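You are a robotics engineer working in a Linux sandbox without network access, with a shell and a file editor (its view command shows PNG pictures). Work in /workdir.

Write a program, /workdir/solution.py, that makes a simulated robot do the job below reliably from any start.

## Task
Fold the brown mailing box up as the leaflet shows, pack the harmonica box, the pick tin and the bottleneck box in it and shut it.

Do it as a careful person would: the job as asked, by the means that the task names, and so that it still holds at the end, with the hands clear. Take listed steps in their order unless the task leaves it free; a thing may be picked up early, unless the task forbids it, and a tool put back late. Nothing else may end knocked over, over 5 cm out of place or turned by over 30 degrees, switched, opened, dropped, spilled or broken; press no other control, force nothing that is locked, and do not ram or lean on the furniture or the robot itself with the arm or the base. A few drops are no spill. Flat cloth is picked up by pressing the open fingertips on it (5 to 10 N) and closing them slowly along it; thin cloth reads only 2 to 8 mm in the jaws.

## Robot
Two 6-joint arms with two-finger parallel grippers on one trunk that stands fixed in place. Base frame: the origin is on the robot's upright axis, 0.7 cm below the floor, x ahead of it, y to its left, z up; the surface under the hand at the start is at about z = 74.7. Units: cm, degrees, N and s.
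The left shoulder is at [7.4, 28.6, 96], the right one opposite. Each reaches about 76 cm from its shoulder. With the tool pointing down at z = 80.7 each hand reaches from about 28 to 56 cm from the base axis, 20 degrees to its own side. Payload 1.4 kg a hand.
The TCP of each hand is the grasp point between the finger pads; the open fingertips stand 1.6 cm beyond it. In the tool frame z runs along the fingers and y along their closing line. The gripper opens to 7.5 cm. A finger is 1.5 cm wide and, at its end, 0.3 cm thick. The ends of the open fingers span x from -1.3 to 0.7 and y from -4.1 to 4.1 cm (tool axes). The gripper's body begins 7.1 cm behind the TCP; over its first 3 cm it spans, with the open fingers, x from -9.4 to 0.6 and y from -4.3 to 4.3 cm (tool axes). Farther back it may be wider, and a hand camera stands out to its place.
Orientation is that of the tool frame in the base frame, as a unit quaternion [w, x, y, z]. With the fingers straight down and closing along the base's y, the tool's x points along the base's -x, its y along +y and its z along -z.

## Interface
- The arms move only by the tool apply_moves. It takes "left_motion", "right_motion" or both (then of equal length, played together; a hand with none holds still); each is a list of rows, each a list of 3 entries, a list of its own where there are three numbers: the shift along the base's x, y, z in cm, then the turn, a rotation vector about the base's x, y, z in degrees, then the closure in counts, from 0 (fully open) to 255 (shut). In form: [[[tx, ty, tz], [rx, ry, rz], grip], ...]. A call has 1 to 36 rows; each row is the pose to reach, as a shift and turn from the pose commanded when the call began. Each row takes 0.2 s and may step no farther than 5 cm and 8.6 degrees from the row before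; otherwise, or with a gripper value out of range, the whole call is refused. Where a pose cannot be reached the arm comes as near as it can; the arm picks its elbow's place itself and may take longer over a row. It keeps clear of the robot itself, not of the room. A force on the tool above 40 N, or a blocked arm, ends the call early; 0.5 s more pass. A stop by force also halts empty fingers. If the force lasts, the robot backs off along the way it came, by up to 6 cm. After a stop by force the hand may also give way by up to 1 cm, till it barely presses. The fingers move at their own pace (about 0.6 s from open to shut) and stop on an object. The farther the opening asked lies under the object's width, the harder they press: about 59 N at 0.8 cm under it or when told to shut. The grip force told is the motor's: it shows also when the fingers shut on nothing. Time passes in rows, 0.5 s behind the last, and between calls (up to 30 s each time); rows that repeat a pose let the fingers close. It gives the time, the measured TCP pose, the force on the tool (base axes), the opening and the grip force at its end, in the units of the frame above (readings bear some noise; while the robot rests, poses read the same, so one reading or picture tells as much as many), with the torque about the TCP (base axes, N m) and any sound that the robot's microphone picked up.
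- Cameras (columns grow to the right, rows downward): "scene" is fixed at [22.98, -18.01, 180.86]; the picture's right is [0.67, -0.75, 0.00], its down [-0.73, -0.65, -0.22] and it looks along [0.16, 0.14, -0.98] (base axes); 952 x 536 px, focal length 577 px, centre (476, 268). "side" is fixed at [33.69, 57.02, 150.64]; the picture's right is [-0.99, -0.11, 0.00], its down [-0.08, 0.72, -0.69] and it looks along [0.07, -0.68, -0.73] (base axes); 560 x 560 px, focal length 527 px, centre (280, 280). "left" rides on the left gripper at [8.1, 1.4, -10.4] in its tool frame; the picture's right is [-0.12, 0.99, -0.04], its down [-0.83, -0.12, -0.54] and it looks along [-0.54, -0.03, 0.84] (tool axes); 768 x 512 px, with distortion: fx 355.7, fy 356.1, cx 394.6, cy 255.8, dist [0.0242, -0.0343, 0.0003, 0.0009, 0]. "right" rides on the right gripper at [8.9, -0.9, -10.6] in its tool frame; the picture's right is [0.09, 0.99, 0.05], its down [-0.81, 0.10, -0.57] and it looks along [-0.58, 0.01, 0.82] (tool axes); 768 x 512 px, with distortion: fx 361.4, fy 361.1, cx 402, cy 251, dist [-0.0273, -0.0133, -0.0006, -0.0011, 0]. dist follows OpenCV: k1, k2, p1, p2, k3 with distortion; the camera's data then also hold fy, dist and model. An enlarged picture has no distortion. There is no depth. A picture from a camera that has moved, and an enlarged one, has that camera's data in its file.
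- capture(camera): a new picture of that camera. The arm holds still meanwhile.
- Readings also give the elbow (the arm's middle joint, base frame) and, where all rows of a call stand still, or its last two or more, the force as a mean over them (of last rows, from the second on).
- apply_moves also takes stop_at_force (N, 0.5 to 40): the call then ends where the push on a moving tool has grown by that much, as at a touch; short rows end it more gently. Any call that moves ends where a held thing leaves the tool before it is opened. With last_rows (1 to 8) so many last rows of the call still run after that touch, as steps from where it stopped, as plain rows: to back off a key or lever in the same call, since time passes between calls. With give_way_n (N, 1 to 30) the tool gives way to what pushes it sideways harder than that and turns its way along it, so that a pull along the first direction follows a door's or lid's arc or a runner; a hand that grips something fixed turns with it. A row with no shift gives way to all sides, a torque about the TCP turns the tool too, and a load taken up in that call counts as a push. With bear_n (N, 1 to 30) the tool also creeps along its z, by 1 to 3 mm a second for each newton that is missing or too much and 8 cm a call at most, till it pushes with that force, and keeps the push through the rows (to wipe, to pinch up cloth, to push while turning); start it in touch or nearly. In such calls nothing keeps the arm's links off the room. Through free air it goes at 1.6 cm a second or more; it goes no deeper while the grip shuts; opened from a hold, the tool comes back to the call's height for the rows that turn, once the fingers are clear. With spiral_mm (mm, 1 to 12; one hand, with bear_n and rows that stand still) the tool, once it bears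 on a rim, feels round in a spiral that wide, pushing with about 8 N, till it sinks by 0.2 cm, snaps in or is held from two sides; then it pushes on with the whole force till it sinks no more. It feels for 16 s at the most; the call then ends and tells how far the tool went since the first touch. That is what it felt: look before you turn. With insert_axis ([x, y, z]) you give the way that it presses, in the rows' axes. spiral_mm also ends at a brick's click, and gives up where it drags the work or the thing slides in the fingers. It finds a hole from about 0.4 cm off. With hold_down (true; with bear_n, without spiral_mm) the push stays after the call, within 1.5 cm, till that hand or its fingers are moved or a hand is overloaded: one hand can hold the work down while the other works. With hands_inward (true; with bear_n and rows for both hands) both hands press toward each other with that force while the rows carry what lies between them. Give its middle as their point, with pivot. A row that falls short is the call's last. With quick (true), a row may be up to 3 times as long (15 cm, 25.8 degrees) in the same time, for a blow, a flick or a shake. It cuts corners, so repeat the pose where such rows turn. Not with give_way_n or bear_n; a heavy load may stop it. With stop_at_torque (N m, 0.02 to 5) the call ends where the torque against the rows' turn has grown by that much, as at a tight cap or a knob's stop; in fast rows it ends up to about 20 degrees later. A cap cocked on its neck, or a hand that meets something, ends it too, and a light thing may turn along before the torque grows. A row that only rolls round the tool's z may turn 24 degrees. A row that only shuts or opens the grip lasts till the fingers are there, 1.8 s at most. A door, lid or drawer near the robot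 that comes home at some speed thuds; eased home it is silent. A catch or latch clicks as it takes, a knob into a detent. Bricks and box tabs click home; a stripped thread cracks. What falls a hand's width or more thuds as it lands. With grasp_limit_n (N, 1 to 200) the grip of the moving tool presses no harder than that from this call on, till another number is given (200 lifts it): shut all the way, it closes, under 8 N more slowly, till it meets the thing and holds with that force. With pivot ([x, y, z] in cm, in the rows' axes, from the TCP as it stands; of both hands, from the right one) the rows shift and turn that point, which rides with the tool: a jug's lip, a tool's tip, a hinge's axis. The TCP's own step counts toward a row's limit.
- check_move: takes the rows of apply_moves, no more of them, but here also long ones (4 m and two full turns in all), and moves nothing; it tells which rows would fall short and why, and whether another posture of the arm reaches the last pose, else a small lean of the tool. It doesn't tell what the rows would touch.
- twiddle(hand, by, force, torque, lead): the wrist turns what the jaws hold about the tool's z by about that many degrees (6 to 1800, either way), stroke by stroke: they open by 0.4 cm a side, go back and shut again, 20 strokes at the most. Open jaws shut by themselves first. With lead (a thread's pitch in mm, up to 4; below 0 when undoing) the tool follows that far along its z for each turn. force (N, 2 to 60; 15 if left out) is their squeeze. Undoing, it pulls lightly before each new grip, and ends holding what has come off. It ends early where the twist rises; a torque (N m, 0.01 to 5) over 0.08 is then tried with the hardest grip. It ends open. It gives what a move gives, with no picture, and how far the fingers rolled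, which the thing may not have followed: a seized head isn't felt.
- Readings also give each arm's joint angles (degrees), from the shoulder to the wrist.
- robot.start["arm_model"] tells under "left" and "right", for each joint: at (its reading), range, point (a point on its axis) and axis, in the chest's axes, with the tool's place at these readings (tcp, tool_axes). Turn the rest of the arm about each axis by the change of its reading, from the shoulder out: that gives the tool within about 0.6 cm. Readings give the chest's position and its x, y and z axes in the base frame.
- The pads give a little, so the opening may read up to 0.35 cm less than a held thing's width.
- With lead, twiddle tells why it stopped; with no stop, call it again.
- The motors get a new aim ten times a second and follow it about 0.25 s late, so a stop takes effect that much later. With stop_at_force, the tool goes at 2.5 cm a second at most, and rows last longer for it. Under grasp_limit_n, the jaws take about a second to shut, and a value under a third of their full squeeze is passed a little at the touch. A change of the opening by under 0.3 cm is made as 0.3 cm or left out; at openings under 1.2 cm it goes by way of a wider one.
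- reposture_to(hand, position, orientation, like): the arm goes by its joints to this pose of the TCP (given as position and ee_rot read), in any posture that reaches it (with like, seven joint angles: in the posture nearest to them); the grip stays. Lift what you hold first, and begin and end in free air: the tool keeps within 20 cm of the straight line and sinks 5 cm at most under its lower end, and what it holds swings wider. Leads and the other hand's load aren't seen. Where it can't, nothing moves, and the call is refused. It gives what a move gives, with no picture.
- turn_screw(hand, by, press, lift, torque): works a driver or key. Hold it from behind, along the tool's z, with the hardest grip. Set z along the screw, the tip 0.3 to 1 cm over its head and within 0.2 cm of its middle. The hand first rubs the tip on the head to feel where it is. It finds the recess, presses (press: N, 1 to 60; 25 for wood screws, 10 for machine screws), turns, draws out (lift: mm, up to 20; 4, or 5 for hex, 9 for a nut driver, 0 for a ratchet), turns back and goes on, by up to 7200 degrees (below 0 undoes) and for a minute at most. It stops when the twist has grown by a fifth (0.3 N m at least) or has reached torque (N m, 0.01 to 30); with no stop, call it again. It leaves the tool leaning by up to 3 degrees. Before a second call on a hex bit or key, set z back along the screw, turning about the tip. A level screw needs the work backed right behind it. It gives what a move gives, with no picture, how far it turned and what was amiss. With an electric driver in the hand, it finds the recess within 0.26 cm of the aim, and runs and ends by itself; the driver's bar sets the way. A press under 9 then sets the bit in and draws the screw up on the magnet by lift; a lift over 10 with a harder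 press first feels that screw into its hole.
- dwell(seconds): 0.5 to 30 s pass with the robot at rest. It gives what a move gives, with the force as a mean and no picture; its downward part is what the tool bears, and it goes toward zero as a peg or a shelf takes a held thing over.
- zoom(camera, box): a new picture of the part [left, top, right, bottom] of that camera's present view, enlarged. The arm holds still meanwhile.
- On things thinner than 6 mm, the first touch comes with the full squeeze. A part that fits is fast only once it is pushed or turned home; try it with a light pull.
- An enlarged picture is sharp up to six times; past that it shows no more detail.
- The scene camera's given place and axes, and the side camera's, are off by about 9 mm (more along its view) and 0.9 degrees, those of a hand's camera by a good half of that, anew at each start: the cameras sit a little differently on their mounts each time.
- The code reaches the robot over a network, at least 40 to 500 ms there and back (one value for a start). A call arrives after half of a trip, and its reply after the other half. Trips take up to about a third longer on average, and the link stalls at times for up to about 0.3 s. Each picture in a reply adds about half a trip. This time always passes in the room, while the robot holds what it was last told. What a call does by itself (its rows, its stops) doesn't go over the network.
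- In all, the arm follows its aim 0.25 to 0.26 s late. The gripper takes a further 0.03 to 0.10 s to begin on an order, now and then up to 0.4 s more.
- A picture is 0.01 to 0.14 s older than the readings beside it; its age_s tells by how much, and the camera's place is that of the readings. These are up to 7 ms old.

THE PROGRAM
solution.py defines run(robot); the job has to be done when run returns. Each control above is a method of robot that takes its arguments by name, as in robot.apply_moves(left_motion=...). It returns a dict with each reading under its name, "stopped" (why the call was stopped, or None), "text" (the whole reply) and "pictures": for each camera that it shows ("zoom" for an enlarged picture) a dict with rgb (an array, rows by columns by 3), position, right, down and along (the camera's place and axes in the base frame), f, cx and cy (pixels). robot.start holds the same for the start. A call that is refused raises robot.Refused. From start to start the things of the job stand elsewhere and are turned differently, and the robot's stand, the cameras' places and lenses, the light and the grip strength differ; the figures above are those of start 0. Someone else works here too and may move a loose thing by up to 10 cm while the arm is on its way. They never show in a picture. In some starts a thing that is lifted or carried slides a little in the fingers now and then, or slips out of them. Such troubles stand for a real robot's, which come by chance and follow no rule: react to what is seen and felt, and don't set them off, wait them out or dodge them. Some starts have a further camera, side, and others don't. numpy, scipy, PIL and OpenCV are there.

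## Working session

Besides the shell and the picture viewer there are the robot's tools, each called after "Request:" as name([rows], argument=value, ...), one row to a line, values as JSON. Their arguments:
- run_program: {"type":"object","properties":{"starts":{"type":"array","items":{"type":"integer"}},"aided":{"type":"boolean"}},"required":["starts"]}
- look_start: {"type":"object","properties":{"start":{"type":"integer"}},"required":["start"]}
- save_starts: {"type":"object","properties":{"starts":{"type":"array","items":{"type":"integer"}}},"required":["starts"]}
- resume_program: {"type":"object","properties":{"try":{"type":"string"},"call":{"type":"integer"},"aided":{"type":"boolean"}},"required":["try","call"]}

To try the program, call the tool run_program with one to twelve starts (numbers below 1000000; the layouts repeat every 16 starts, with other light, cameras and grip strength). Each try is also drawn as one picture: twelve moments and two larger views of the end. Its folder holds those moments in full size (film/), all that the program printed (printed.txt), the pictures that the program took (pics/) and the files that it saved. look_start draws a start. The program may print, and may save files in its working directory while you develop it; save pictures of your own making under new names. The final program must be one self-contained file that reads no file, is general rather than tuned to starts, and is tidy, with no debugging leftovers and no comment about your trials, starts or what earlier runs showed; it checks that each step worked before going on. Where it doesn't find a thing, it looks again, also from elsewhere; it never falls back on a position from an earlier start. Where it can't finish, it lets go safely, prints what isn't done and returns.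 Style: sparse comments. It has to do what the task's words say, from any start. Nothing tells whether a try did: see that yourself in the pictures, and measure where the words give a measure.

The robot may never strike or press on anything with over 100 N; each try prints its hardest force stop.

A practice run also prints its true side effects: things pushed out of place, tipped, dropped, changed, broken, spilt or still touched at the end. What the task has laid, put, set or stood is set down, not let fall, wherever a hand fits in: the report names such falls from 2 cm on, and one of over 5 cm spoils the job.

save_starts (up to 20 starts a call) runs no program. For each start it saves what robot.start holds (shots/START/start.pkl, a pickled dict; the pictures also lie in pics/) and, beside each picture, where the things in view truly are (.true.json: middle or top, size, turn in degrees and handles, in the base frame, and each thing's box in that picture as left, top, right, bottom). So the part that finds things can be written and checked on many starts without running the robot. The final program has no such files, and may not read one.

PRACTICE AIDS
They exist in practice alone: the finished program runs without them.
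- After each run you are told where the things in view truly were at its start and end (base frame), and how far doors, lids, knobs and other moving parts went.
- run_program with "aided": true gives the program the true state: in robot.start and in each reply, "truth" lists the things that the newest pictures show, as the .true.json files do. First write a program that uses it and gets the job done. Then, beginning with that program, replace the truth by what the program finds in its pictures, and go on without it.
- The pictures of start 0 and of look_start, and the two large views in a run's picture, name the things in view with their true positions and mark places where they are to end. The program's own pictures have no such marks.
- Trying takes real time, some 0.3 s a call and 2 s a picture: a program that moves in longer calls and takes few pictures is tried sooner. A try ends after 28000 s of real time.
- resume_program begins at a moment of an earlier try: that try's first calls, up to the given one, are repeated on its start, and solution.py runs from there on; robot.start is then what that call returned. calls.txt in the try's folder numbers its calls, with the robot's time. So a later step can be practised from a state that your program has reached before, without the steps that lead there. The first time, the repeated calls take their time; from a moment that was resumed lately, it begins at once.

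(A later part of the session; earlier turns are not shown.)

```bash
cd /workdir && cat src/job.py
```

```text
# ---------------------------------------------------------------- folding

WALL, LID = PANELS['front'].reach, PANELS['lid'].reach
PRESS = 26
BROKEN, RAISED, TIPPED = 7, 38, 48


def kept(angle):
    """The angle that a crease springs back to."""
    return 0.59 * angle


def flap_of(name, tilt, best=0):
    """A flap's length and the ways to set a hand across its crease."""
    span = 6 if 'side' in name else 4
    return PANELS[name].reach, grips(steps(-span, span, 2), np.linspace(-tilt, tilt, 5), lambda x, t: abs(x - best) / (20 if best else 50) + abs(t) / tilt / 3)


def ear_grips(crease):
    up = np.sign(crease[2, 0])
    return grips([0.85 * up], up * np.arange(-135, -44, 15), lambda x, t: abs(abs(t) - 90) / 150)


def closing(angle, length=LID):
    """A finger behind the lid when that stands at this angle from the table. Past upright the other one backs the box."""
    back = min(angle - np.interp(angle, [20, 60], [0, 10]), 90)
    tilt, opening = np.interp(angle, [20, 100], [-45, -35]), np.interp(angle, [100, 120], [0, 7.4])
    bite = np.interp(angle, [50, 100, 125], [2, 5.5, 8.6]) if angle < 125 else length + np.interp(angle, [150, 157], [5, 5.8]) / cosd(angle)
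    along = max(angle, 104 + tilt)
    out, up = WALL * heading(back) + length * heading(angle) - bite * heading(along) + 0.2 * heading(angle - 90)
    return Stage(spot(out, up, tilt) @ shifted(y=opening / 2), opening, {'back': back, 'lid': angle - back})


def tucking(angle, flap):
    """Fingertips on the lid's flap, seen from the front crease."""
    out, up = V(-18.3, WALL + HALF_CARD) + LID * heading(180 - angle) + 2.8 * heading(187 - angle - flap)
    return spot(out, up, -30)


FRONT_PANELS = lineage('inner') + ['front ear+', 'front ear-']
ROLLED = {**dict.fromkeys(lineage('front ear+') + lineage('front ear-'), 89), 'front': 90, 'top': 80, 'inner': 100}
SPRUNG = [{'front': front, 'top': top, 'inner': inner, 'side+': sides, 'side-': sides}
          for front, sides in ((56, 78), (88, 66)) for top, inner in ((8, 5), (52, 8), (48, 65))]
SHUT = dict(back=89, lid=92, flap=86)
AJAR = dict(back=87, lid=85, flap=86), dict(back=58, lid=55, flap=50)
MIDDLE_GRIPS = grips((-1.5, 0, 1.5), range(-40, 41, 10), lambda x, t: abs(x) / 20 + abs(t) / 100)
FRONT_GRIP = spot(-0.33, 1.8)
WALL_GRIP = spot(-0.33, 3.4)
WALL_STOP = spot(0.2, 3.8, -40) @ shifted(y=-1.2)


class Work:
    """A hand set for a stroke."""

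    def __init__(self, rig, stroke, arm, grip):
        self.rig, self.stroke, self.arm, self.grip = rig, stroke, arm, grip
        self.helper = self.held = None

    @property
    def base(self):
        return self.rig.box.T @ self.stroke.base

    def at(self, T):
        return self.base @ T @ self.grip

    @property
    def before(self):
        return self.at(self.stroke.stages[0].T) @ shifted(z=-self.stroke.back_off)

    @property
    def now(self):
        return inv(self.base) @ self.arm.pose @ inv(self.grip)

    @property
    def height(self):
        return -self.now[2, 3]

    def on(self, box):
        """Where a hand that holds the box is when the box lies so."""
        return box.frames()['floor'] @ self.held

    def push(self, out, up, lever=(0, 0, 0)):
        R = self.base[:3, :3]
        return force(R @ V(0, out, -up), R @ lever)

    def arrive(self):
        self.rig.travel(self.arm, self.before, self.stroke.stages[0].opening)

    def follow(self, path, **options):
        if not self.rig.move(self.arm, path, **options):
            raise Mishap('the %s hand was stopped' % self.arm.name)

    def move(self, path, **options):
        self.follow([(None if w[0] is None else self.at(w[0]), *w[1:]) for w in path], **options)

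    def go(self, T=None, opening=None, push=None, **options):
        self.move([(T, opening, push)], **options)

    def leave(self, opening):
        self.go(None, opening, NO_PUSH)
        self.rig.go(self.arm, self.arm.aim @ shifted(z=-self.stroke.back_off), step=2)


class Folder(Finder):
    misses = 0

    @property
    def holder(self):
        return self.left.holding or self.right.holding

    def begin(self, *strokes):
        """Slides the box to where one of these strokes can be made, if need be, and sets a hand for it."""
        option = self.choose(strokes, self.box)
        for _ in range(3):
            goal = option.score < FAIR and self.walls() and self.place_for(strokes, option.score)
            if not goal:
                break
            self.carry(goal)
            option = self.choose(strokes, self.box)
        return self.set_hands(option)

    def set_hands(self, option):
        """Brings a hand before its stroke, and the other to the box if the stroke needs that."""
        _, _, stroke, arm, grip, hold = option
        if arm is None:
            raise Trouble('no hand reaches')
        work, planned = Work(self, stroke, arm, grip), self.box.T
        work.arrive()
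        if isinstance(stroke.helper, Stroke):
            work.helper = Work(self, stroke.helper, self.other(arm), hold)
            work.helper.arrive()
            self.look([work.helper.arm.name])
        elif not stroke.helper:
            self.park(self.other(arm))
        if not self.look([arm.name]):
            self.review(arm)
        if norm(between(planned, self.box.T) / [4, 4, 4, 1, 1, 1]) > 2:
            raise Mishap('the box has moved')
        if hold is not None and not work.helper:
            self.steady(self.other(arm), hold)
        self.home_in(arm, work.before)
        return work

    def break_crease(self, name):
        """One fingertip pins the blank while the other catches the flap's edge, and the hand rolls over the first."""
        def rolled(angle, width):
            return spot(reach - width, 0.3, angle) @ shifted(y=width / 2 - angle / 120)

        def pinning(lever, angle=0):
            return work.push(0, -PRESS, -lever * lean(angle)[:3, 1])
        reach, ways = flap_of(name, 15, 3 * (self.misses % 2))
        astride = Stage(spot(reach / 2 - 0.4, HALF_CARD, (-3, -1, -5)[self.misses % 3]), reach + 2.2, press=PRESS)
        work = self.begin(Stroke(self.box.crease(name), [astride, Stage(rolled(32, 6), 6, {name: 38}, press=PRESS)],
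                                 ways, [name], 1.6))
        self.expect({name: 14})
        work.move([(astride.T,), (None, None, pinning(0))], step=1)
        work.move([(None, reach + 2.2 - 0.9 * lever, pinning(lever)) for lever in steps(0.5, 2.5, 0.4)], rest=1, grasp_limit_n=14)
        width = work.arm.opening
        here = shifted(*(work.now - rolled(0, width))[:2, 3])
        work.move([(here @ rolled(a, width), reach - 1, pinning(width / 2, a)) for a in steps(0, 34, 6)], rest=3)
        work.leave(FULL_OPENING)
        self.review(work.arm)
        self.misses = self.misses + 1 if self.box[name] < BROKEN else 0

    def stand_up(self, name, angle):
        """Shuts the jaws on a slightly raised flap, which stands it up, and leans it on to `angle`."""
        reach, ways = flap_of(name, 30)
        edge = reach * cosd(self.box[name])
        down = spot(edge + 0.7, 0, -3) @ shifted(y=-3.5)
        work = self.begin(Stroke(self.box.crease(name), [Stage(down, 7, press=8), Stage(on_flap(angle, 2.5), 0.3, {name: angle})],
                                 ways, [name], 3.5))
        self.expect({name: kept(angle) - 6})
        work.move([(down, None, work.push(0, -4)), (spot(edge / 2 - 0.8, 0, -3), edge, work.push(0, -7))], step=1, grasp_limit_n=55)
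        path = [(spot(np.interp(w, [0, 2.8, 5], [0.5, 2.4, 1.7]), np.interp(w, [0, 3], [1.6, 0])), w * (w > 1.2)) for w in steps(edge, 0, 0.45)]
        work.move(path)
        work.go(spot(0, 2.0), 0, work.push(0, -2), rest=4)
        radius = work.height
        path = [(on_flap(a, radius),) for a in steps(90, angle, 7)]
        work.move(path, rest=3)
        work.move(path[::-1])
        edge = reach * cosd(kept(angle))
        work.go(spot(edge / 2, radius), edge + 2.5)
        work.leave(edge + 2.5)
        self.review(work.arm, 1.5)

    def overbend(self, name, angle):
        """One fingertip pins the blank while the other shuts and draws a raised flap far past upright."""
        def bending(a):
            tilt = min((a - start) * 0.8, 34, (187 - a) * 0.8)
            width = (pin * cosd(tilt) + reach * cosd(a - tilt) + HALF_CARD if a < 90 + tilt
                     else (pin * sind(a) + HALF_CARD * (1 + cosd(a))) / sind(a - tilt))
            return Stage(spot(-pin, HALF_CARD, tilt) @ shifted(y=width / 2), width, {name: a}, press=24)

        def pressing(stage):
            return stage.T, stage.opening, work.push(-3, -stage.press, -stage.T[:3, 1] * stage.opening / 2)
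        reach, ways = flap_of(name, 20)
        start = self.box[name]
        pin = min(7.2 - reach * cosd(start), reach + 0.9, 3.6 if name == 'top' else 6)
        down = Stage(spot(reach * cosd(start) + 0.9, HALF_CARD) @ shifted(y=-3.75), FULL_OPENING)
        work = self.begin(Stroke(self.box.crease(name), [down] + [bending(a) for a in steps(start, angle, 40)], ways, [name], 6))
        self.expect({name: kept(angle) - 3})
        work.move([(shifted(z=-0.5) @ down.T,), (spot(3.75 - pin, 0.6),)], step=1.5)
        path = [pressing(bending(a)) for a in steps(start, angle, 8)]
        work.move(path, step=1, rest=5, grasp_limit_n=30)
        self.hold()
        work.move(path[:len(path) // 4:-1], step=1)
        work.go(shifted(y=0.7) @ bending(start + 20).T, FULL_OPENING, NO_PUSH)
        work.leave(FULL_OPENING)
        self.review(work.arm)

    def walls(self):
        return [name for name in ('side+', 'side-', 'front') if self.box[name] > (80 if name == 'front' else RAISED)]

    def wall_holds(self, floors, bends=None):
        """The strokes that take a wall and go with the floor through these places, which bend creases by `bends`."""
        box, strokes = self.box, []
        for name in self.walls():
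            edge, grip = WALL * cosd(box[name]), FRONT_GRIP if name == 'front' else on_flap(88, 1.8)
            stages = [Stage(spot(edge / 2 + grip[1, 3], 1.6), abs(edge) + 3)]
            stages += [Stage(grip, 1 if bends else 4, bend, floor) for floor, bend in zip(floors, bends or itertools.repeat({}))]
            ways = grips((-6.9, -5, -2.6, 0, 2.6, 5, 6.9), range(-54, 55, 9), lambda x, t: abs(t) / 200)
            strokes += [Stroke(box.crease(name), stages, ways, FRONT_PANELS if name == 'front' else [name], 5.5)]
        return strokes

    def take(self, work):
        """The hand takes a wall by its faces and keeps it."""
        work.go(work.stroke.stages[0].T, step=1.5)
        work.go(work.stroke.stages[1].T, 0, grasp_limit_n=55, rest=4)
        work.held = work.stroke.base @ shifted(z=1.8 - work.height) @ work.stroke.stages[1].T @ work.grip
        work.arm.holding = work
        return work

    def release(self, work):
        work.arm.holding = None
        work.leave(4.5)
        self.review(work.arm, 1.5)

    def rock(self, work, name, first, last):
        """Tips the held box over a crease, which the table then bends."""
        work.follow([(self.box.T @ PANELS[name].bent(-tip) @ work.held, None, force(-min(tip / 4, 4) * EZ))
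                     for tip in steps(first, last, 5)], rest=2)

    def carry(self, goal):
        """Slides the box to where `goal` has it, or as far as one hold allows. A tipped box is set upright meanwhile."""
        holder, part, tip = self.holder, 1, self.box['tip']
        for part in () if holder else (1, 0.7, 0.45, 0.25):
            option = self.choose(self.wall_holds([inv(self.box.T) @ self.box.toward(goal, u * part).T for u in (0, 0.5, 1)]), self.box)
            if option.score > FAIR:
                break
        work = holder or self.take(self.set_hands(option))
        self.park(self.other(work.arm))
        if tip > 5:
            self.lay_lid(0)
        work.held = inv(self.box.T) @ work.arm.aim if holder else work.held
        self.move(work.arm, [(work.on(self.box.toward(goal, u * part)),) for u in (0.25, 0.5, 0.75, 1)], step=1.5, turn=3)
        self.belief.x[[0, 1, 3]] += between(self.box.T, work.arm.aim @ inv(work.held))[[3, 4, 2]]
        if not holder:
            return self.release(work)
        self.review(work.arm, 1.5)
        if tip > 5:
            self.lay_lid(TIPPED)

    def fold_ear(self, name, angle):
        start, side = self.box[name], PANELS[name].parent
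        base = self.box.but({side: 88}).crease(name)
        around = Stage(shifted(z=3.6 * cosd(self.box[side])) @ on_flap(start, 4.3), 4)
        stages = [Stage(on_flap(a, 4.3), 0.3, {name: a, side: 88}) for a in np.linspace(start, angle, 6)]
        work = self.begin(Stroke(base, [around] + stages, ear_grips(base), [name], 4, NAMES))
        self.expect({name: kept(angle)})
        work.go(around.T, step=1.5)
        work.go(None, 0, grasp_limit_n=20)
        work.move([(on_flap(a, 4.3),) for a in steps(start, angle, 7)], rest=5)
        self.hold()
        work.move([(on_flap(a, 4.3),) for a in steps(angle, kept(angle), 7)])
        work.leave(3)
        self.review(work.arm, 0.3)

    def tipping(self, name):
        tips = (0, 20, 38, 55)
        return self.wall_holds([PANELS[name].bent(-tip) for tip in tips], [{name: tip} for tip in tips])

    def lift_front(self):
        work = self.take(self.begin(*self.tipping('front')))
        self.expect({'front': 25})
        self.rock(work, 'front', 0, 55)
        self.hold()
        self.rock(work, 'front', 55, 0)
        self.release(work)

    def roll_front(self):
        """The back of a finger lifts the front wall and folds the inner wall over the ears; the jaws press it home."""
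        def lifting(front):
            slope = front + fold
            tilt, bite = min(slope / 2 - 55, 0), np.interp(slope, [50, 90], [2.0, 1.5])
            out, up = WALL * heading(front) + 5.53 * heading(slope) - bite * heading(max(slope, 104 + tilt))
            return Stage(spot(out + 0.2, up, tilt), 0, {'front': front})

        def rolling(slope):
            out, up = V(-0.3, WALL + 0.1) + np.interp(slope, [125, 180], [3.9, 1.3]) * heading(slope)
            opening = np.interp(slope, [95, 145], [0.6, 3.5])
            T = spot(out, up, np.interp(slope, [90, 150], [-10, 0])) @ shifted(y=opening / 2)
            return Stage(T, opening, dict(front=90, top=slope - 90))

        def reached():
            _, out, down = (work.now @ shifted(y=-work.arm.opening / 2))[:3, 3]
            return 90 + atand(-0.3 - out, -down - WALL - 0.1)
        fold = self.box['top'] + self.box['inner']
        fold *= fold > 20
        rise = [lifting(a) for a in steps(self.box['front'], 90, 12)]
        start = rise[0]._replace(T=shifted(0, 1.4, -0.8 * (fold > 0)) @ rise[0].T)
        shut = Stage(spot(-0.33, 1), 1, ROLLED, press=22)
        work = self.begin(Stroke(self.box.crease('front'), [start] + rise[1::2] + [rolling(a) for a in steps(100, 180, 25)] + [shut],
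                                 MIDDLE_GRIPS, lineage('inner'), 4, ['floor']))
        self.expect(ROLLED, *SPRUNG)
        work.go(start.T)
        work.move([(s.T, 0, work.push(*2 * heading(s.angles['front'] + fold + 90))) for s in rise], step=1.2)
        for newtons in range(5, 14):
            slope = reached()
            if slope < 138:
                work.go(*rolling(slope + 15)[:2], work.push(*newtons * heading(slope + 112)), step=1.2)
        for slope, newtons in ((155, 10), (168, 13), (180, 16)):
            work.go(*rolling(slope)[:2], work.push(*newtons * heading(168 + 0.6 * slope)), step=1.2)
        work.go(spot(-0.7, WALL), None, work.push(-3, -12), step=0.4, rest=2)
        self.lock_front(work)

    def press_front(self):
        """Takes hold again of a front wall that is rolled but has not clicked."""
        astride = Stage(spot(-0.33, 1.5), 3, press=22)
        work = self.begin(Stroke(self.box.crease('front'), [astride], MIDDLE_GRIPS, FRONT_PANELS, 5.5))
        self.expect(ROLLED, *SPRUNG)
        work.go(astride.T, step=1.5)
        self.lock_front(work)

    def lock_front(self, work):
        for _ in range(2):
            self.seat_tabs(work)
            if self.clicks:
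                self.belief.lock(ROLLED)
                self.outcomes = UNCHANGED
                break
        work.leave(2.5)
        if not self.clicks:
            self.park(self.other(work.arm))
            self.overlook(work.arm, self.box.at(0, -9, 5), 0)
        self.review(work.arm, 0.5)

    def seat_tabs(self, work):
        """Wedges the inner wall down, squeezes the double wall, and bears on it with an easing grip till the tabs click."""
        for _ in range(5):
            outer = np.interp(work.height, [4.3, 5], [0.3, 1])
            if work.height > 1.8:
                work.go(spot(outer - 1.4, work.height - 0.1), 2.8, work.push(-1, -4))
                work.go(spot(outer / 2 - 1.4, max(work.height - 1.6, 1.5)), outer + 2.8, work.push(0, -7), step=0.8)
        work.go(spot(-0.33, 1.4), 0, work.push(0, -2), step=0.4, rest=6, grasp_limit_n=55)
        if 0.55 < work.arm.opening < 1.15:
            work.go(spot(-0.33, work.height), 0, work.push(0, -28), rest=3)
            for squeeze in (24, 20, 17, 14):
                if not self.clicks and work.height > 0.7:
                    work.go(rest=4, grasp_limit_n=squeeze)
            work.go(None, 0, NO_PUSH)
        work.move([(None, 2), (spot(-0.33, 2.5),)])

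    def take_for_lid(self):
        """The hand on the front's side takes the box, which leaves the lid to the other."""
        strokes = self.tipping('back')
        for stroke in strokes:
            stroke.costs = stroke.costs + (stroke.poses[:, -1] @ V(0, 0, -15, 1))[:, 1] / 30
            stroke.only = self.left if cosd(self.box['yaw']) < 0 else self.right
        return self.take(self.begin(*strokes))

    def lift_back(self):
        holder = self.holder or self.take_for_lid()
        self.expect({'back': 20})
        self.rock(holder, 'back', 0, 55)
        self.hold()
        self.rock(holder, 'back', 55, 0)
        self.review(holder.arm)

    def push_lid(self, angles, length, helper=None):
        """Sets a finger behind the lid, ready to push it through these angles from the table."""
        pushes = [closing(angle, length) for angle in angles]
        out, up = WALL * (heading(self.box['back']) - heading(pushes[0].angles['back']))
        pushes[0] = Stage(spot(out + 1.5, up - 0.8) @ pushes[0].T, pushes[0].opening)
        return self.begin(Stroke(self.box.crease('back'), pushes, MIDDLE_GRIPS, ['lid', 'flap'], 3, helper))

    def raise_back(self):
        start, length = self.box['back'] + self.box['lid'], LID + PANELS['flap'].reach
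        work = self.push_lid(steps(start, 98, 18), length)
        self.expect({'back': 38, 'lid': 0})
        work.move([(work.stroke.stages[0].T,)] + [(closing(a, length).T,) for a in steps(start, 98, 5)], step=2)
        self.hold()
        work.move([(closing(a, length).T,) for a in steps(98, 28, 5)], step=2)
        work.leave(0)
        self.review(work.arm)

    def lay_lid(self, tip):
        """Tips the held box back so that the lid lies on the table, or with `tip` 0 sets it upright again."""
        holder, was = self.holder or self.take_for_lid(), self.box['tip']
        self.park(self.other(holder.arm))
        self.expect({'tip': tip, 'back': tip, 'lid': 0} if tip else {'back': 30, 'lid': 0})
        if not tip:
            self.belief.expect('tip', 0, 0.01)
        self.rock(holder, 'back', was, tip)
        self.review(holder.arm)

    def shut(self):
        """The wings go in by themselves; the flap, whose spring holds the lid, is tucked in by the second hand."""
        start, flap = self.box['back'] + self.box['lid'], self.box['flap']
        angles = [*np.linspace(start, 115, 5), 148, 156, 158, 169]
        poses = [WALL_GRIP] * 5 + [WALL_STOP, shifted(z=-2) @ tucking(156, flap), tucking(158, flap), tucking(169, 99)]
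        holds = [Stage(T, 2.6 * (angle < 150), closing(angle).angles) for T, angle in zip(poses, angles)]
        ways = grips((-3, -1.5, 0, 1.5, 3), range(-40, 41, 10), lambda x, t: abs(x) / 20 + abs(t) / 100)
        work = self.push_lid(angles, LID, Stroke(self.box.crease('front'), holds, ways, FRONT_PANELS + ['flap', 'lid']))
        helper = work.helper
        self.expect(SHUT, *AJAR)
        helper.move([(WALL_GRIP,), (None, 0, HOLD / 3)], step=1.5, rest=3, grasp_limit_n=30)
        work.move([(work.stroke.stages[0].T,)] + [closing(a)[:2] for a in steps(start, 115, 4)], step=2)
        helper.move([(None, 0, NO_PUSH), (shifted(y=-0.7) @ WALL_GRIP, 2.4), (WALL_STOP,)])
        work.move([closing(a)[:2] for a in steps(115, 150, 4)])
        helper.move([(WALL_STOP @ shifted(z=-2.5),), (spot(6, 6.5, -30), 0)], step=1.5)
        work.move([closing(a)[:2] for a in steps(150, 157, 4)])
        self.home_in(work.arm, work.at(closing(157).T))
        helper.move([(spot(4, 13, -30),), (poses[-3],)])
        self.home_in(helper.arm, helper.at(poses[-3]))
        helper.move([(tucking(162, flap),)], step=0.7)
        helper.move([(tucking(160, a), 0, helper.push(-4 * (a - flap) / (102 - flap), -1)) for a in steps(flap + 10, 102, 8)], step=0.7)
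        for angle, newtons in ((165, 4), (170, 13)):
            helper.go(tucking(angle, 100), step=0.7)
            work.go(closing(angle + 5).T, None, work.push(0, -newtons), rest=1)
        helper.go(spot(5, 9, -30), 0, NO_PUSH)
        work.go(closing(180).T, None, work.push(0, -16), rest=4)
        self.hold()
        work.move([(closing(a).T, None, NO_PUSH) for a in steps(180, 105, 8)])
        work.leave(None)
        self.review(helper.arm, 1.5)

    def press_lid(self):
        top = Stage(spot(-4, WALL + 0.3), 0, SHUT, press=16)
        work = self.begin(Stroke(self.box.crease('front'), [top], MIDDLE_GRIPS, NAMES, 5))
        self.expect(SHUT, *AJAR)
        work.move([(top.T,), (None, None, work.push(0, -top.press))], step=1, rest=5)
        self.hold()
        work.leave(0)
        self.review(work.arm, 0.5)
```

```bash
cd /workdir && cat src/pack.py
```

```text
# ---------------------------------------------------------------- packing

SLOTS = {'harmonica box': (0, 4.2, 180), 'pick tin': (-3.9, -2.4, 30), 'bottleneck box': (3.1, -2.7, 30)}
GENTLE = 9
FLIP, HERE, ABOVE = turned(EX, 180), np.eye(4), shifted(z=-7.5)


def item_grips(item):
    if item.round:
        ways = list(itertools.product([0], range(0, 360, 15), (0, 15, 30, 40, 46, 51), [0]))
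    else:
        ways = list(itertools.product(V(-0.2, 0, 0.2) * item.size[0], (0, 180), range(-20, 51, 10), (-12, 0, 12)))
    return (np.array([shifted(x, 0, -1.4 - abs(tilt) / 150) @ turned(EZ, yaw) @ lean(aside) @ turned(-EY, tilt) @ shifted(z=1)
                      for x, yaw, tilt, aside in ways]),
            np.array([abs(x) / 12 + abs(tilt) / 200 + abs(aside) / 70 for x, _, tilt, aside in ways]))


def drawing_grips(tilts, rolls, way):
    ways = list(itertools.product(range(0, 360, 10), tilts, rolls))
    poses = np.array([turned(EZ, yaw) @ turned(-EY, tilt) @ turned(EZ, roll) for yaw, tilt, roll in ways])
    return poses, np.array([tilt / 150 for _, tilt, _ in ways]) + poses[:, :3, 2] @ way / 4


def slot(item, arrangement):
    """The poses on the box's floor that a thing may have when the three are turned and mirrored so."""
    (x, y, step), (turn, mirror) = SLOTS[item.name], arrangement
    return [turned(EZ, turn) @ lying(mirror * x, y, 2 * HALF_CARD, yaw) for yaw in range(0, 360, step)]


class Packer(Folder):
    arrangements = list(itertools.product((0, 90, 180, 270), (1, -1)))

    def in_box(self, item):
        return inv(self.box.T) @ item.T

    def unpacked(self):
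        return [item for item in self.items if item.name not in self.contents]

    def plans(self, item, box, least=FAIR):
        """The ways to take a thing while the box lies so, each with a stroke that sets it down in that same grip."""
        def stroke(T, opening, back_off, which):
            stages = [Stage(ABOVE, opening), Stage(HERE, opening)]
            return Stroke(T @ FLIP, stages, (ways[which], costs[which]), [item.name, 'board', 'floor'], back_off)
        (ways, costs), width = item_grips(item), item.size[1]
        for arm, (play, extra) in itertools.product(self.arms, ((3.2, 0), (1.8, 0.3))):
            take = stroke(inv(box.T) @ item.T, min(width + play, FULL_OPENING), 3, ...)
            take_scores = self.scores(arm, take, box)
            good = take_scores >= least
            for T in [T for each in self.arrangements for T in slot(item, each)] if good.any() else []:
                put = stroke(T, width + 1.2, 0, good)
                scores = np.minimum(self.scores(arm, put, box), take_scores[good])
                i = np.argmax(scores - put.costs - (scores < least))
                if scores[i] >= least:
                    yield Option(scores[i], put.costs[i] + extra, take, arm, put.grips[i], None), put

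    def place_for_packing(self):
        """Where the box should lie so that most of the things can be put in, or None if no place will do."""
        places, best, most = self.places(), None, 0
        for rank, box in enumerate(places[:30:3] + places[30::20][:60]):
            count = sum(any(self.plans(item, box)) for item in self.unpacked())
            if count > most:
                best, most = box, count
            if best and most + rank / 20 >= len(self.unpacked()):
                break
        return best

    def approach(self, item, option):
        """Brings the hand over a thing and looks whether it still lies there."""
        work, was = Work(self, option.stroke, option.arm, option.grip), item.T
        work.arrive()
        self.park(self.other(work.arm))
        if not self.spot(item, item.place, [work.arm.name, 'scene']):
            self.find(item)
            raise Mishap('the %s has moved' % item.name)
        turn = 0 if item.round else wrap(between(was, item.T)[2], 180)
        if norm((item.T - was)[:3, 3]) > 2 or abs(turn) > 12:
            raise Mishap('the %s has moved' % item.name)
        item.lay(pose(item.place, rot(EZ, turn) @ was[:3, :3]))
        work.stroke.base = self.in_box(item) @ FLIP
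        close = shifted(z=-3.5) @ work.stroke.stages[1].T
        work.go(close)
        self.home_in(work.arm, work.at(close))
        return work

    def pack(self, item, option, put):
        work = self.approach(item, option)
        work.go(HERE, step=1)
        work.go(None, 0, grasp_limit_n=GENTLE, rest=5)
        try:
            work.go(ABOVE, step=1.5)
            self.deliver(item, Work(self, put, work.arm, work.grip))
        except Mishap:
            self.deliver(item, work)
            raise
        self.arrangements = [each for each in self.arrangements if norm((slot(item, each)[0] - put.base)[:3, 3]) < 0.7]
        self.review(work.arm, 0.3)
        self.find(item, work.arm)
        if np.abs(moved(self.in_box(item), item.corners)[:, :2]).max() < 7.9:
            self.contents[item.name] = self.in_box(item)

    def deliver(self, item, work):
        """Sets a thing down at the end of a stroke, if the hand still has it."""
        arm, load, item.prism = work.arm, moved(inv(work.grip) @ FLIP, item.corners), None
        if arm.opening > 1.5:
            self.travel(arm, work.at(ABOVE), 0, (load, np.zeros(len(load))))
            with contextlib.suppress(Mishap):
                self.review(arm, 0.2)
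        if arm.opening > 1.5:
            work.go(ABOVE)
            self.home_in(arm, work.at(ABOVE))
            work.move([(shifted(z=-1),), (HERE, None, work.push(0, -3))], step=1, rest=2)
            self.go(arm, None, arm.opening + 1.3, NO_PUSH, rest=2)
            self.go(arm, work.at(ABOVE), step=1.5)
            item.lay(work.base @ FLIP)

    def drawing(self, item, arm):
        """Fingertips on its top draw a thing along its length. One that lies across is hooked at its nearer end and turned."""
        (length, width, height), inside = item.size, PANELS['floor'].beside(self.in_box(item)[:3, 3]) < 0
        way = unit(((self.box.at(0, 0, 0) if inside else V(6, 30 * arm.side, 0)) - item.place) * [1, 1, 0]) @ (item.T @ FLIP)[:3, :3]
        if inside or item.round or abs(way[1]) < 0.7:
            along = way if item.round else np.sign(way[0]) * EX
            start, press = (length / 2 - 1.45 * height) * along - height * EZ, 5
            ways, shift = drawing_grips((0, 25, 45, 57), (-100, 0, 100), way), 2 * way if inside else 4 * along
        else:
            start, press = V(0.3 * length, -width / 2, 0) * np.sign(way) + (0.7 - height) * EZ - 2.5 * way, 0
            ways, shift = drawing_grips((45, 51, 57), (-100, 100), way), 6 * way
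        stages = [Stage(pose(start + offset), 0, press=press) for offset in (-6 * EZ, 0 * EZ, shift)]
        stroke = Stroke(self.in_box(item) @ FLIP, stages, ways, [item.name, 'board'], 3)
        stroke.only = arm
        return stroke

    def draw(self, items):
        """Shifts a thing that can't be taken where it lies: from the box's wall, or toward the robot."""
        options = [(self.choose([self.drawing(item, arm) for arm in self.arms], self.box), item) for item in items]
        option, item = max(options, key=lambda pair: pair[0].score - pair[1].place[0] / 100)
        if option.arm is None:
            raise Trouble('no hand reaches the %s' % item.name)
        work = self.approach(item, option)
        _, start, end = work.stroke.stages
        work.move([(start.T,), (None, None, work.push(0, -start.press)), (end.T,)], step=0.7, rest=2)
        work.go(shifted(z=-8) @ end.T, None, NO_PUSH)
        item.lay(work.base @ end.T @ inv(start.T) @ FLIP)
        self.find(item, work.arm)

    def pack_next(self):
        for item in self.items:
            if item.name in self.contents:
                item.lay(self.box.T @ self.contents[item.name])
            elif not item.prism:
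                self.find(item)
        for item in self.unpacked():
            plans = list(self.plans(item, self.box, FAIR / 2))
            if plans:
                return self.pack(item, *max(plans, key=lambda plan: plan[0].score - plan[0].cost))
        place = self.place_for_packing()
        if place:
            self.carry(place)
        else:
            self.draw(self.unpacked())


# ---------------------------------------------------------------- the job

class Job(Packer):
    def until(self, done, act, tries=3):
        for _ in range(tries):
            if done():
                break
            try:
                act()
            except Mishap:
                self.recover()
        return done()

    def bend(self, name, wanted, least, act, tries=3):
        """Works on a crease till it stays at the wanted angle, or at the least that will do."""
        if not self.until(lambda: self.box[name] >= wanted, act, tries) and self.box[name] < least:
            raise Trouble('the %s stays at %d degrees' % (name, self.box[name]))

    def let_go(self, arm):
        """Sets down the box if the hand holds it, and takes the hand off whatever it may touch."""
        work, arm.holding = arm.holding, None
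        if work:
            self.park(self.other(arm))
            with contextlib.suppress(Mishap):
                self.rock(work, 'back', self.box['tip'], 0)
            self.belief.loosen(['back'], abs(self.box['tip']) / 3)
            self.belief.expect('tip', 0, 0.01)
        self.go(arm, None, None, NO_PUSH)
        if work or arm.opening > arm.wanted_opening + 0.12:
            self.go(arm, None, min(arm.opening + 2.5, FULL_OPENING), rest=2)
        if arm.tip[2] < self.box['z'] + 10:
            self.go(arm, arm.aim @ shifted(z=-6), step=1.5)

    def clear_hands(self):
        for arm in sorted(self.arms, key=lambda arm: bool(arm.holding)):
            self.let_go(arm)
        for arm in self.arms:
            self.park(arm)

    def recover(self):
        self.clear_hands()
        self.belief.loosen(PLACE, 2)
        self.belief.loosen(NAMES[1:], 3)
        for again, cameras in enumerate(self.vantages([self.box.at(0, 0, 8)])):
            if self.look(cameras, self.outcomes, 30 if again else 14):
                self.outcomes = UNCHANGED
                return
        raise Trouble('the box is not to be seen')

    def raise_flap(self, name, lean_to, bend_to, wanted, least):
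        def act():
            if PANELS[name].parent == 'lid' and self.box['tip'] < 35:
                self.lay_lid(TIPPED)
            elif self.box[name] < BROKEN:
                self.break_crease(name)
            elif self.box[name] < RAISED:
                self.stand_up(name, lean_to)
            else:
                self.overbend(name, bend_to)
        self.bend(name, wanted, least, act, 10)

    def handier_first(self, kind):
        return sorted((kind + '+', kind + '-'), key=lambda name: abs((self.box.T @ self.box.crease(name))[0, 3] - 41))

    def fold_sides(self):
        for name in self.handier_first('side'):
            self.raise_flap(name, 125, 152, 74, 68)

    def fold_ears(self):
        for side in '+-':
            self.bend('front ear' + side, 70, 65, lambda: self.fold_ear('front ear' + side, 132))
        for side in '+-':
            self.bend('back ear' + side, 84, 76, lambda: self.fold_ear('back ear' + side, 152))

    def fold_front(self):
        def act():
            if self.box['front'] > 80 and self.box['top'] + self.box['inner'] > 150:
                self.press_front()
            else:
                self.roll_front()
        self.bend('front', 15, 10, self.lift_front)
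        if not self.until(lambda: self.clicks, act, 5):
            raise Trouble('the tabs have not clicked')

    def fold_back(self):
        self.bend('back', 12, 9, self.lift_back)
        self.bend('back', 30, 20, self.raise_back)

    def fold_wings(self):
        self.raise_flap('flap', 108, 108, 48, 42)
        for name in self.handier_first('wing'):
            self.raise_flap(name, 125, 160, 84, 80)
        self.until(lambda: not self.holder, self.set_down)

    def set_down(self):
        self.lay_lid(0)
        place = self.place_for_packing()
        if place and norm(place.T - self.box.T) > 1:
            self.carry(place)
        self.release(self.holder)

    def pack_all(self):
        for arm in self.arms:
            self.park(arm)
        for item in self.items:
            self.find(item)
        if not self.until(lambda: not self.unpacked(), self.pack_next, 24):
            raise Trouble('the %s is not in the box' % self.unpacked()[0].name)
        self.items = []

    def shut_lid(self):
        def act():
            if self.box['back'] + self.box['lid'] > 169:
                self.press_lid()
            else:
                self.shut()
        if not self.until(lambda: self.box['back'] + self.box['lid'] > 177, act, 5):
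            raise Trouble('the lid stays open')


def run(robot):
    job = Job(robot)
    todo = [('find the blank', job.survey), ('fold up the sides', job.fold_sides), ('fold in the ears', job.fold_ears),
            ('roll the front wall', job.fold_front), ('fold up the back wall', job.fold_back),
            ('fold the wings and the flap', job.fold_wings), ('pack the three things', job.pack_all), ('shut the lid', job.shut_lid)]
    try:
        while todo:
            todo[0][1]()
            todo.pop(0)
    except (Trouble, robot.Refused, ValueError, IndexError, np.linalg.LinAlgError, cv2.error) as trouble:
        print('Not done: %s (%s).' % (', '.join(name for name, _ in todo), trouble))
    job.clear_hands()
```

```bash
cd /workdir && cat src/find.py src/belief.py
```

```text
# ---------------------------------------------------------------- finding things

def level_grid(xs, ys, cell):
    return np.stack(np.meshgrid(np.arange(*xs, cell), np.arange(*ys, cell), 0, indexing='ij'), -1)[:, :, 0]


CELL = 0.4
GRID, PATCH = level_grid((0, 96), (-70, 70), CELL), level_grid((-10, 10), (-10, 10), 0.1)


def from_above(view, grid):
    """The view's tones at the grid's points, and which of them it shows."""
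    uv = view.project(grid)
    return view.sample(view.tones, uv), view.shows(uv)


def edge_field(tones):
    """Squared gradients as complex numbers, so that an edge's two senses agree."""
    down, across = np.gradient(tones, axis=(0, 1))
    return ((down + 1j * across) ** 2).sum(-1)


def morphed(image, how, cells):
    return cv2.morphologyEx(np.float32(image), how, cv2.getStructuringElement(cv2.MORPH_ELLIPSE, (2 * cells + 1,) * 2))


def blobs(mask, least):
    """A mask's connected parts, the largest first."""
    _, labels, stats, _ = cv2.connectedComponentsWithStats(np.uint8(mask))
    areas = stats[:, cv2.CC_STAT_AREA]
    return [labels == i for i in np.argsort(-areas) if i and areas[i] >= least]


def like_wood(tones, shows):
    """Where the picture is bright and warm, as the table and the card are."""
    return shows & (tones[..., 0] > np.percentile(tones[shows, 0], 70) - 0.7) & (tones[..., 1] + tones[..., 2] > 0.3)


def border(points, count):
    """Evenly spaced points round the convex hull of these, and the outward directions there."""
    hull = cv2.convexHull(np.float32(points[:, :2]))[:, 0]
    hull = np.vstack([hull, hull[:1]])
    ends = np.r_[0, np.cumsum(norm(np.diff(hull, axis=0), axis=1))]
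    at = np.linspace(0, ends[-1], 2 * count + 1)[1::2]
    side = np.searchsorted(ends, at) - 1
    along = unit(hull[side + 1] - hull[side])
    return hull[side] + (at - ends[side])[:, None] * along, along[:, ::-1] * [1, -1]


def search(view, z, shapes, within):
    """For each shape, given as border points and directions: how well the edges match it at best, and after which shift."""
    tones, shows = from_above(view, GRID + z * EZ)
    edges = edge_field(tones)
    edges *= shows * morphed(like_wood(tones, shows), cv2.MORPH_DILATE, 2) / (cv2.dilate(np.abs(edges), np.ones((5, 5))) + 0.025 ** 2)
    waves = np.stack(np.meshgrid(*map(np.fft.fftfreq, shows.shape), indexing='ij'), -1)
    edges = fft2(edges) * (np.exp(-40 * dot(waves, waves)) - np.exp(-300 * dot(waves, waves)))
    shifts = waves.reshape(-1, 2) * shows.shape * CELL
    for P, along in shapes:
        here, on = (view.on_level(view.project(Q), z) for Q in (P, P + 0.1 * along))
        template, way = np.zeros(shows.shape, complex), (on - here) @ [10j, -10, 0]
        np.add.at(template, tuple((np.rint((here - GRID[0, 0]) / CELL).astype(int)[:, :2] % shows.shape).T), way ** 2 / (abs(way) + 0.01))
        match = ifft2(edges * fft2(template).conj()).real.ravel() * (norm(shifts, axis=1) < within)
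        yield match.max(), shifts[match.argmax()]


class Item:
    """A thing told by its colour. `T` is at the middle of its foot, with x along it."""

    def __init__(self, name, size, colour):
        self.name, self.size, self.colour, self.round = name, V(*size), np.float32([0, *colour]), size[0] == size[1]
        ring = heading(np.arange(0, 360, 30)).T if self.round else itertools.product((-1, 1), repeat=2)
        self.corners = np.array([(x / 2, y / 2, z) for x, y in ring for z in (0, 1)]) * size
        self.coloured = np.maximum(self.corners, V(-99, -99, 0.6 * size[2] * self.round))
        self.T = self.prism = None

    @property
    def place(self):
        return self.T[:3, 3]

    def lay(self, T):
        self.T, self.prism = T, Prism(moved(T, self.corners), T[2, 3] + self.size[2])

    def match(self, view, near, grid, odds=0):
        """The best pose on the grid, after how well (1 at most) edges follow its outline and the colour falls off across them."""
        def at(image, offsets):
            return np.array([np.roll(image, -k, (0, 1)) for k in np.rint(offsets / cell).astype(int)])
        level, cell = near[2] + 0.6 * self.size[2], norm(grid[0, 1] - grid[0, 0])
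        tones, shows = from_above(view, grid * [1, 1, 0] + level * EZ)
        tones = cv2.GaussianBlur(tones, (0, 0), 0.2 / cell)
        likeness, edges = np.where(shows, tones @ self.colour, np.nan), edge_field(tones)
        edges /= np.abs(edges) + (0.09 * cell) ** 2
        best = -np.inf, None
        for yaw in [0] if self.round else np.arange(0, 180, 22.5 * cell):
            P, out = border(view.on_level(view.project(moved(lying(*near, yaw), self.coloured)), level) - near, 32)
            falls = np.tanh((at(likeness, P - 0.45 * out) - at(likeness, P + 0.45 * out)) / 0.2)
            fits = (at(edges, P) * np.complex64(out @ [1, -1j])[:, None, None] ** 2).real * (0.65 + 0.35 * falls)
            scores = cv2.GaussianBlur(np.nansum(fits, 0) / np.maximum(np.isfinite(fits).sum(0), 24), (0, 0), 0.2 / cell)
            i = np.unravel_index(np.argmax(scores + odds), scores.shape)
            best = max(best, ((scores + odds)[i], lying(*grid[i][:2], near[2], yaw)), key=lambda found: found[0])
        return best


VANTAGES = ((0.3, 0, 12), (0.3, 60, 9), (0.7, -50, 7))
UNCHANGED = ((0, {}),)


class Finder(Planner):
    def __init__(self, robot):
        super().__init__(robot)
        self.board = Item('board', (23.6, 13.6, 0.9), (-0.8, -0.8))
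        self.items = [Item('harmonica box', (11, 3.45, 2.5), (-0.3, -1)), Item('pick tin', (5.25, 5.25, 2.2), (1, -0.3)),
                      Item('bottleneck box', (7.2, 3, 3), (-0.6, 1))]
        self.table, self.clutter, self.contents, self.outcomes = None, [], {}, UNCHANGED
        for key, value, doubt in (('x', 38, 20), ('y', 10, 20), ('z', 74.2, 1.2)):
            self.belief.expect(key, value, doubt)

    @property
    def things(self):
        return {**dict(enumerate(self.clutter)), **{item.name: item.prism for item in self.items + [self.board] if item.prism}}

    def survey(self):
        """Finds the blank, learns the arms' and cameras' errors from it, and maps what else is on the table."""
        for arm in self.arms:
            self.park(arm)
        overview = self.view('scene')
        self.find_blank()
        self.map_table(overview)
        for arm in (self.right, self.left):
            for vantage, opening in enumerate((FULL_OPENING, 0, 0)):
                self.overlook(arm, self.box.at(0, 3, 0), vantage, opening)
                if vantage < 2:
                    self.sight_fingers(arm)
                if not self.look([arm.name]):
                    self.review(arm)
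            self.park(arm)
        self.look(self.fixed)
        self.map_table(overview)
        for item in sorted(self.items, key=lambda item: not item.round):
            self.find(item)
        self.find_board(overview)

    def overlook(self, arm, point, vantage, opening=None):
        """Brings a hand's camera over a point, or as near as is easy."""
        slant, roll, height = VANTAGES[vantage]
        out = unit((point - V(6, 30 * arm.side, 0)) * [1, 1, 0])
        shifts = np.array(block(range(-24, 13, 2), range(-20, 21, 4), range(0, 21, 4)))
        poses = pose(point + height * EZ + shifts, np.tile(frame(slant * out - EZ, rot(EZ, roll) @ -out), (len(shifts), 1, 1)))
        hand = hand_at(arm, poses, FULL_OPENING)
        scores = np.min([2 * arm.ease(poses), room(hand, self.box) / 3, self.clear_of_things(hand) / 3], 0)
        self.travel(arm, poses[np.argmax(np.minimum(scores, 1) - norm(shifts, axis=1) / 100)], opening)

    def vantages(self, points, arm=None):
        """Cameras to look with: as things stand, and then after bringing a free hand over each of these points."""
        yield [*self.fixed, *([arm.name] if arm else [])]
        for vantage, point in itertools.product(range(len(VANTAGES)), points):
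            arm = self.left if point[1] > 0 else self.right
            with contextlib.suppress(Mishap):
                self.park(self.other(arm))
                self.overlook(arm, point, vantage)
            yield [*self.fixed, arm.name]

    def whereabouts(self, view, box, turns, within):
        """Where a wide search of a view finds the box, as changes of x, y and yaw, the best first."""
        shapes = [box.but({'yaw': box['yaw'] + turn}).edges(view.p, True)[1:3] for turn in turns]
        scores, shifts = map(np.array, zip(*search(view, box['z'], shapes, within)))
        peaks = (scores >= np.roll(scores, 1)) & (scores >= np.roll(scores, -1))
        return [V(*shifts[i], turns[i]) for i in np.argsort(-scores) if peaks[i]]

    def look(self, cameras, outcomes=UNCHANGED, within=0):
        """Updates the estimate from new pictures, if they bear out one of the outcomes here or `within` so many cm."""
        box = self.box.but(outcomes[0][1])
        views = [self.view(camera, *((box.at(0, 6, 2), max(60, 44 + 1.6 * within)) if camera in self.fixed else ())) for camera in cameras]
        turns, count = (range(-180, 180, 3), 6) if within > 20 else (range(-36, 37, 3), 2)
        places = [(0, {})]
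        for view in views[:len(cameras) - (len(cameras) > len(self.fixed))] if within else []:
            for rank, change in enumerate(self.whereabouts(view, box, turns, within)[:count]):
                if norm(change / [1, 1, 3]) < 1.5:
                    break
                places += [(-5 - rank, {key: (box[key] + by, doubt) for key, by, doubt in zip(PLACE, change, (2, 2, 3))})]
        guesses = [(odds + more, {**{name: (angle, 6) for name, angle in angles.items()}, **place})
                   for odds, angles in outcomes for more, place in places]
        return self.belief.weigh(views, guesses) > SEEN

    def find_blank(self):
        if not any(self.look(cameras, within=30) or cameras[-1] not in self.fixed and self.look(cameras[-1:], within=30)
                   for cameras in self.vantages([V(34, y, self.box['z'] + 12) for y in (10, -10)])):
            raise Trouble('the blank is not to be seen')

    def expect(self, angles, *others):
        """Notes what the coming stroke should do to the creases. It may fall short, or end in one of the other ways."""
        box = self.box
        self.outcomes = [(odds, {name: box[name] + share * (angle - box[name]) for name, angle in angles.items()})
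                         for share, odds in ((1, 0), (0.7, -3), (0.35, -3), (0, -2))] + [(-3, other) for other in others]

    def review(self, arm, slid=0.7):
        """Looks what a stroke has done, and where the box lies now."""
        self.belief.loosen(['x', 'y'], slid)
        self.belief.loosen(['yaw'], 3 * slid)
        self.belief.loosen([key for key in KEYS[4:] if abs(self.box[key]) > 5], 1.5)
        if not self.look([*self.fixed, arm.name], self.outcomes, 14):
            raise Mishap('the box is not as expected')
        self.outcomes = UNCHANGED

    def map_table(self, view):
        box = self.box
        view.place(view.terms @ self.belief.x)
        tones, shows = from_above(view, GRID + box['z'] * EZ)
        wood = blobs(morphed(like_wood(tones, shows), cv2.MORPH_OPEN, 3), 0)[0]
        wood &= np.min(list(box.distances(GRID + box['z'] * EZ).values()), 0) > 1
        self.table = Prism(GRID[wood], box['z'], 0.6)
        darker = (tones < np.median(tones[wood], 0) - V(0.35, 0.2, 0)).all(-1)
        self.clutter = [Prism(GRID[part], box['z'] + 12, 1) for part in blobs(morphed(shows & darker, cv2.MORPH_OPEN, 3), 500)
                        if np.mean(self.table.beside(GRID[part]) < 0) > 0.4]

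    def find_board(self, view):
        middle = np.median([item.place for item in self.items], 0)
        self.board.lay(self.board.match(view, V(*middle[:2], self.box['z']), GRID, -norm((GRID - middle)[..., :2], axis=-1) / 40)[1])

    def odds(self):
        """Nought on the grid where a thing can lie, and far less elsewhere."""
        return -9.0 * np.any([GRID[..., 0] < 18] + [prism.beside(GRID) < 1 for prism in self.clutter], 0)

    def ground(self, point):
        """The point of the box's floor, the board or the table at that place."""
        box = self.box
        inside = PANELS['floor'].beside(inv(box.T) @ V(*point, 1)) < 0
        on_board = not self.board.prism or self.board.prism.beside(point) < 0
        return V(*point[:2], box['z'] + (2 * HALF_CARD if inside else self.board.size[2] * on_board))

    def spot(self, item, near, cameras):
        """Looks for a thing, most of all near that place, and tells whether it was seen."""
        found = []
        for camera in cameras:
            view = self.view(camera, *((near, 70) if camera in self.fixed else ()))
            away = norm((GRID - near)[..., :2], axis=-1)
            place = self.ground(item.match(view, self.ground(near), GRID, self.odds() - away / 100)[1][:3, 3])
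            score, T = item.match(view, place, PATCH + place)
            score -= norm(place - near) / 200
            found += [(score + 0.2 * (camera not in self.fixed), T)] if score > 0.54 else []
        if found:
            item.lay(max(found, key=lambda pair: pair[0])[1])
        return bool(found)

    def find(self, item, arm=None):
        near = next((other.place for other in [item] + self.items if other.T is not None), V(58, -10, self.box['z']))
        if not any(self.spot(item, near, cameras) for cameras in self.vantages([near, self.box.at(0, 0, 3)], arm)):
            raise Trouble('the %s is not to be seen' % item.name)


class Fit:
    """Fits the box and the camera's shift to a view's edges; they are `mean` + `basis` @ x, with x of spread 1."""

    def __init__(self, view, mean, basis):
        rng = np.random.default_rng(0)
        self.x = np.zeros(basis.shape[1])
        for width, starts in ((1.0, 12), (0.5, 6), (0.2, 3), (0.05, 1), (0.0, 1)):
            self.put(view, mean + basis @ self.x)
            lines = EdgeLines(view, self.box, basis, width)
            blurs = [lines.spread * b for b in (0.7, 0.5, 0.35, 0.35, 0.25, 0.18, 0.12, 0.08, 0.05, 0.05)]
            runs = [settle(lines, rng.normal(size=len(self.x)) * width * 0.8 * (j > 1), -self.x,
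                           blurs[(0, 5, 2)[min(j, 2)]:]) for j in range(starts)]
            step, self.H, like, self.score = max(runs, key=lambda r: r[3])
            self.x = self.x + step
        self.put(view, mean + basis @ self.x)
        cut = lines.weight * (EDGE_CREASE[lines.k] == 0)
        self.support = float(cut @ like / (cut.sum() + 1e-6))
        self.good = self.support > 0.35 and cut @ like > 15

    def put(self, view, values):
        self.box = Box(zip(KEYS, values))
        view.place(values[len(KEYS):])


class Belief:
    """A Kalman estimate of the box, of both arms' errors and of where the cameras truly sit."""

    def __init__(self):
        mount, stand = np.r_[[0.4] * 3, [0.4] * 3], np.r_[[1.0] * 3, [0.9] * 3]
        parts = {'box': (0, np.full(len(KEYS), 0.1)), 'left arm': (ARM_ERROR, ARM_DOUBT), 'right arm': (ARM_ERROR, ARM_DOUBT),
                 'left': (0, mount), 'right': (0, mount), 'scene': (0, stand), 'side': (0, stand)}
        ends = np.cumsum([len(doubt) for _, doubt in parts.values()])
        self.part = {name: slice(end - len(parts[name][1]), end) for name, end in zip(parts, ends)}
        self.x = np.concatenate([mean + 0 * doubt for mean, doubt in parts.values()])
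        self.C = np.diag(np.concatenate([doubt for _, doubt in parts.values()]) ** 2)
        self.locked = set()

    @property
    def box(self):
        return Box(zip(KEYS, self.x))

    def expect(self, key, value, doubt):
        i = KEYS.index(key)
        self.C[i, :] = self.C[:, i] = 0
        self.x[i], self.C[i, i] = value, doubt ** 2

    def lock(self, angles):
        self.locked.update(angles)
        for name, angle in angles.items():
            self.expect(name, angle, 0.3)

    def loosen(self, keys, doubt):
        for i in map(KEYS.index, set(keys) - self.locked):
            self.C[i, i] += doubt ** 2

    def measure(self, A, values, noise):
        gain = self.C @ A.T @ np.linalg.inv(A @ self.C @ A.T + noise ** 2 * np.eye(len(A)))
        self.x += gain @ (values - A @ self.x)
        self.C -= gain @ A @ self.C

    def prior(self, view):
        """Mean and basis of the box and the view's shift, and how the whole estimate follows them."""
        M = np.vstack([np.eye(len(self.x))[self.part['box']], view.terms])
        cov = M @ self.C @ M.T
        cov[-6:, -6:] += view.scatter
        basis = np.linalg.cholesky(cov + 1e-8 * np.eye(len(cov)))
        return M @ self.x, basis, np.linalg.solve(basis, M @ self.C).T

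    def absorb(self, view):
        mean, basis, follow = self.prior(view)
        fit = Fit(view, mean, basis)
        if fit.good:
            self.x += follow @ fit.x
            self.C -= follow @ (np.eye(len(mean)) - np.linalg.inv(fit.H)) @ follow.T
        view.place((mean + basis @ fit.x * fit.good)[len(KEYS):])
        return fit

    def weigh(self, views, guesses):
        """Takes in views under the guess that explains them best. A guess is its odds and {key: (value, doubt)}.

        Tells the largest share of the box's edges that one of the views bears out.
        """
        outcomes = []
        for odds, guess in guesses:
            belief = copy.deepcopy(self)
            for key, (value, doubt) in guess.items():
                belief.expect(key, value, doubt)
            fits = [belief.absorb(view) for view in views]
            outcomes.append((odds + sum(fit.score for fit in fits), belief, fits))
        _, best, fits = max(outcomes, key=lambda outcome: outcome[0])
        support = max(fit.support * fit.good for fit in fits)
        if support > SEEN:
            self.x[:], self.C = best.x, best.C
        return support
```

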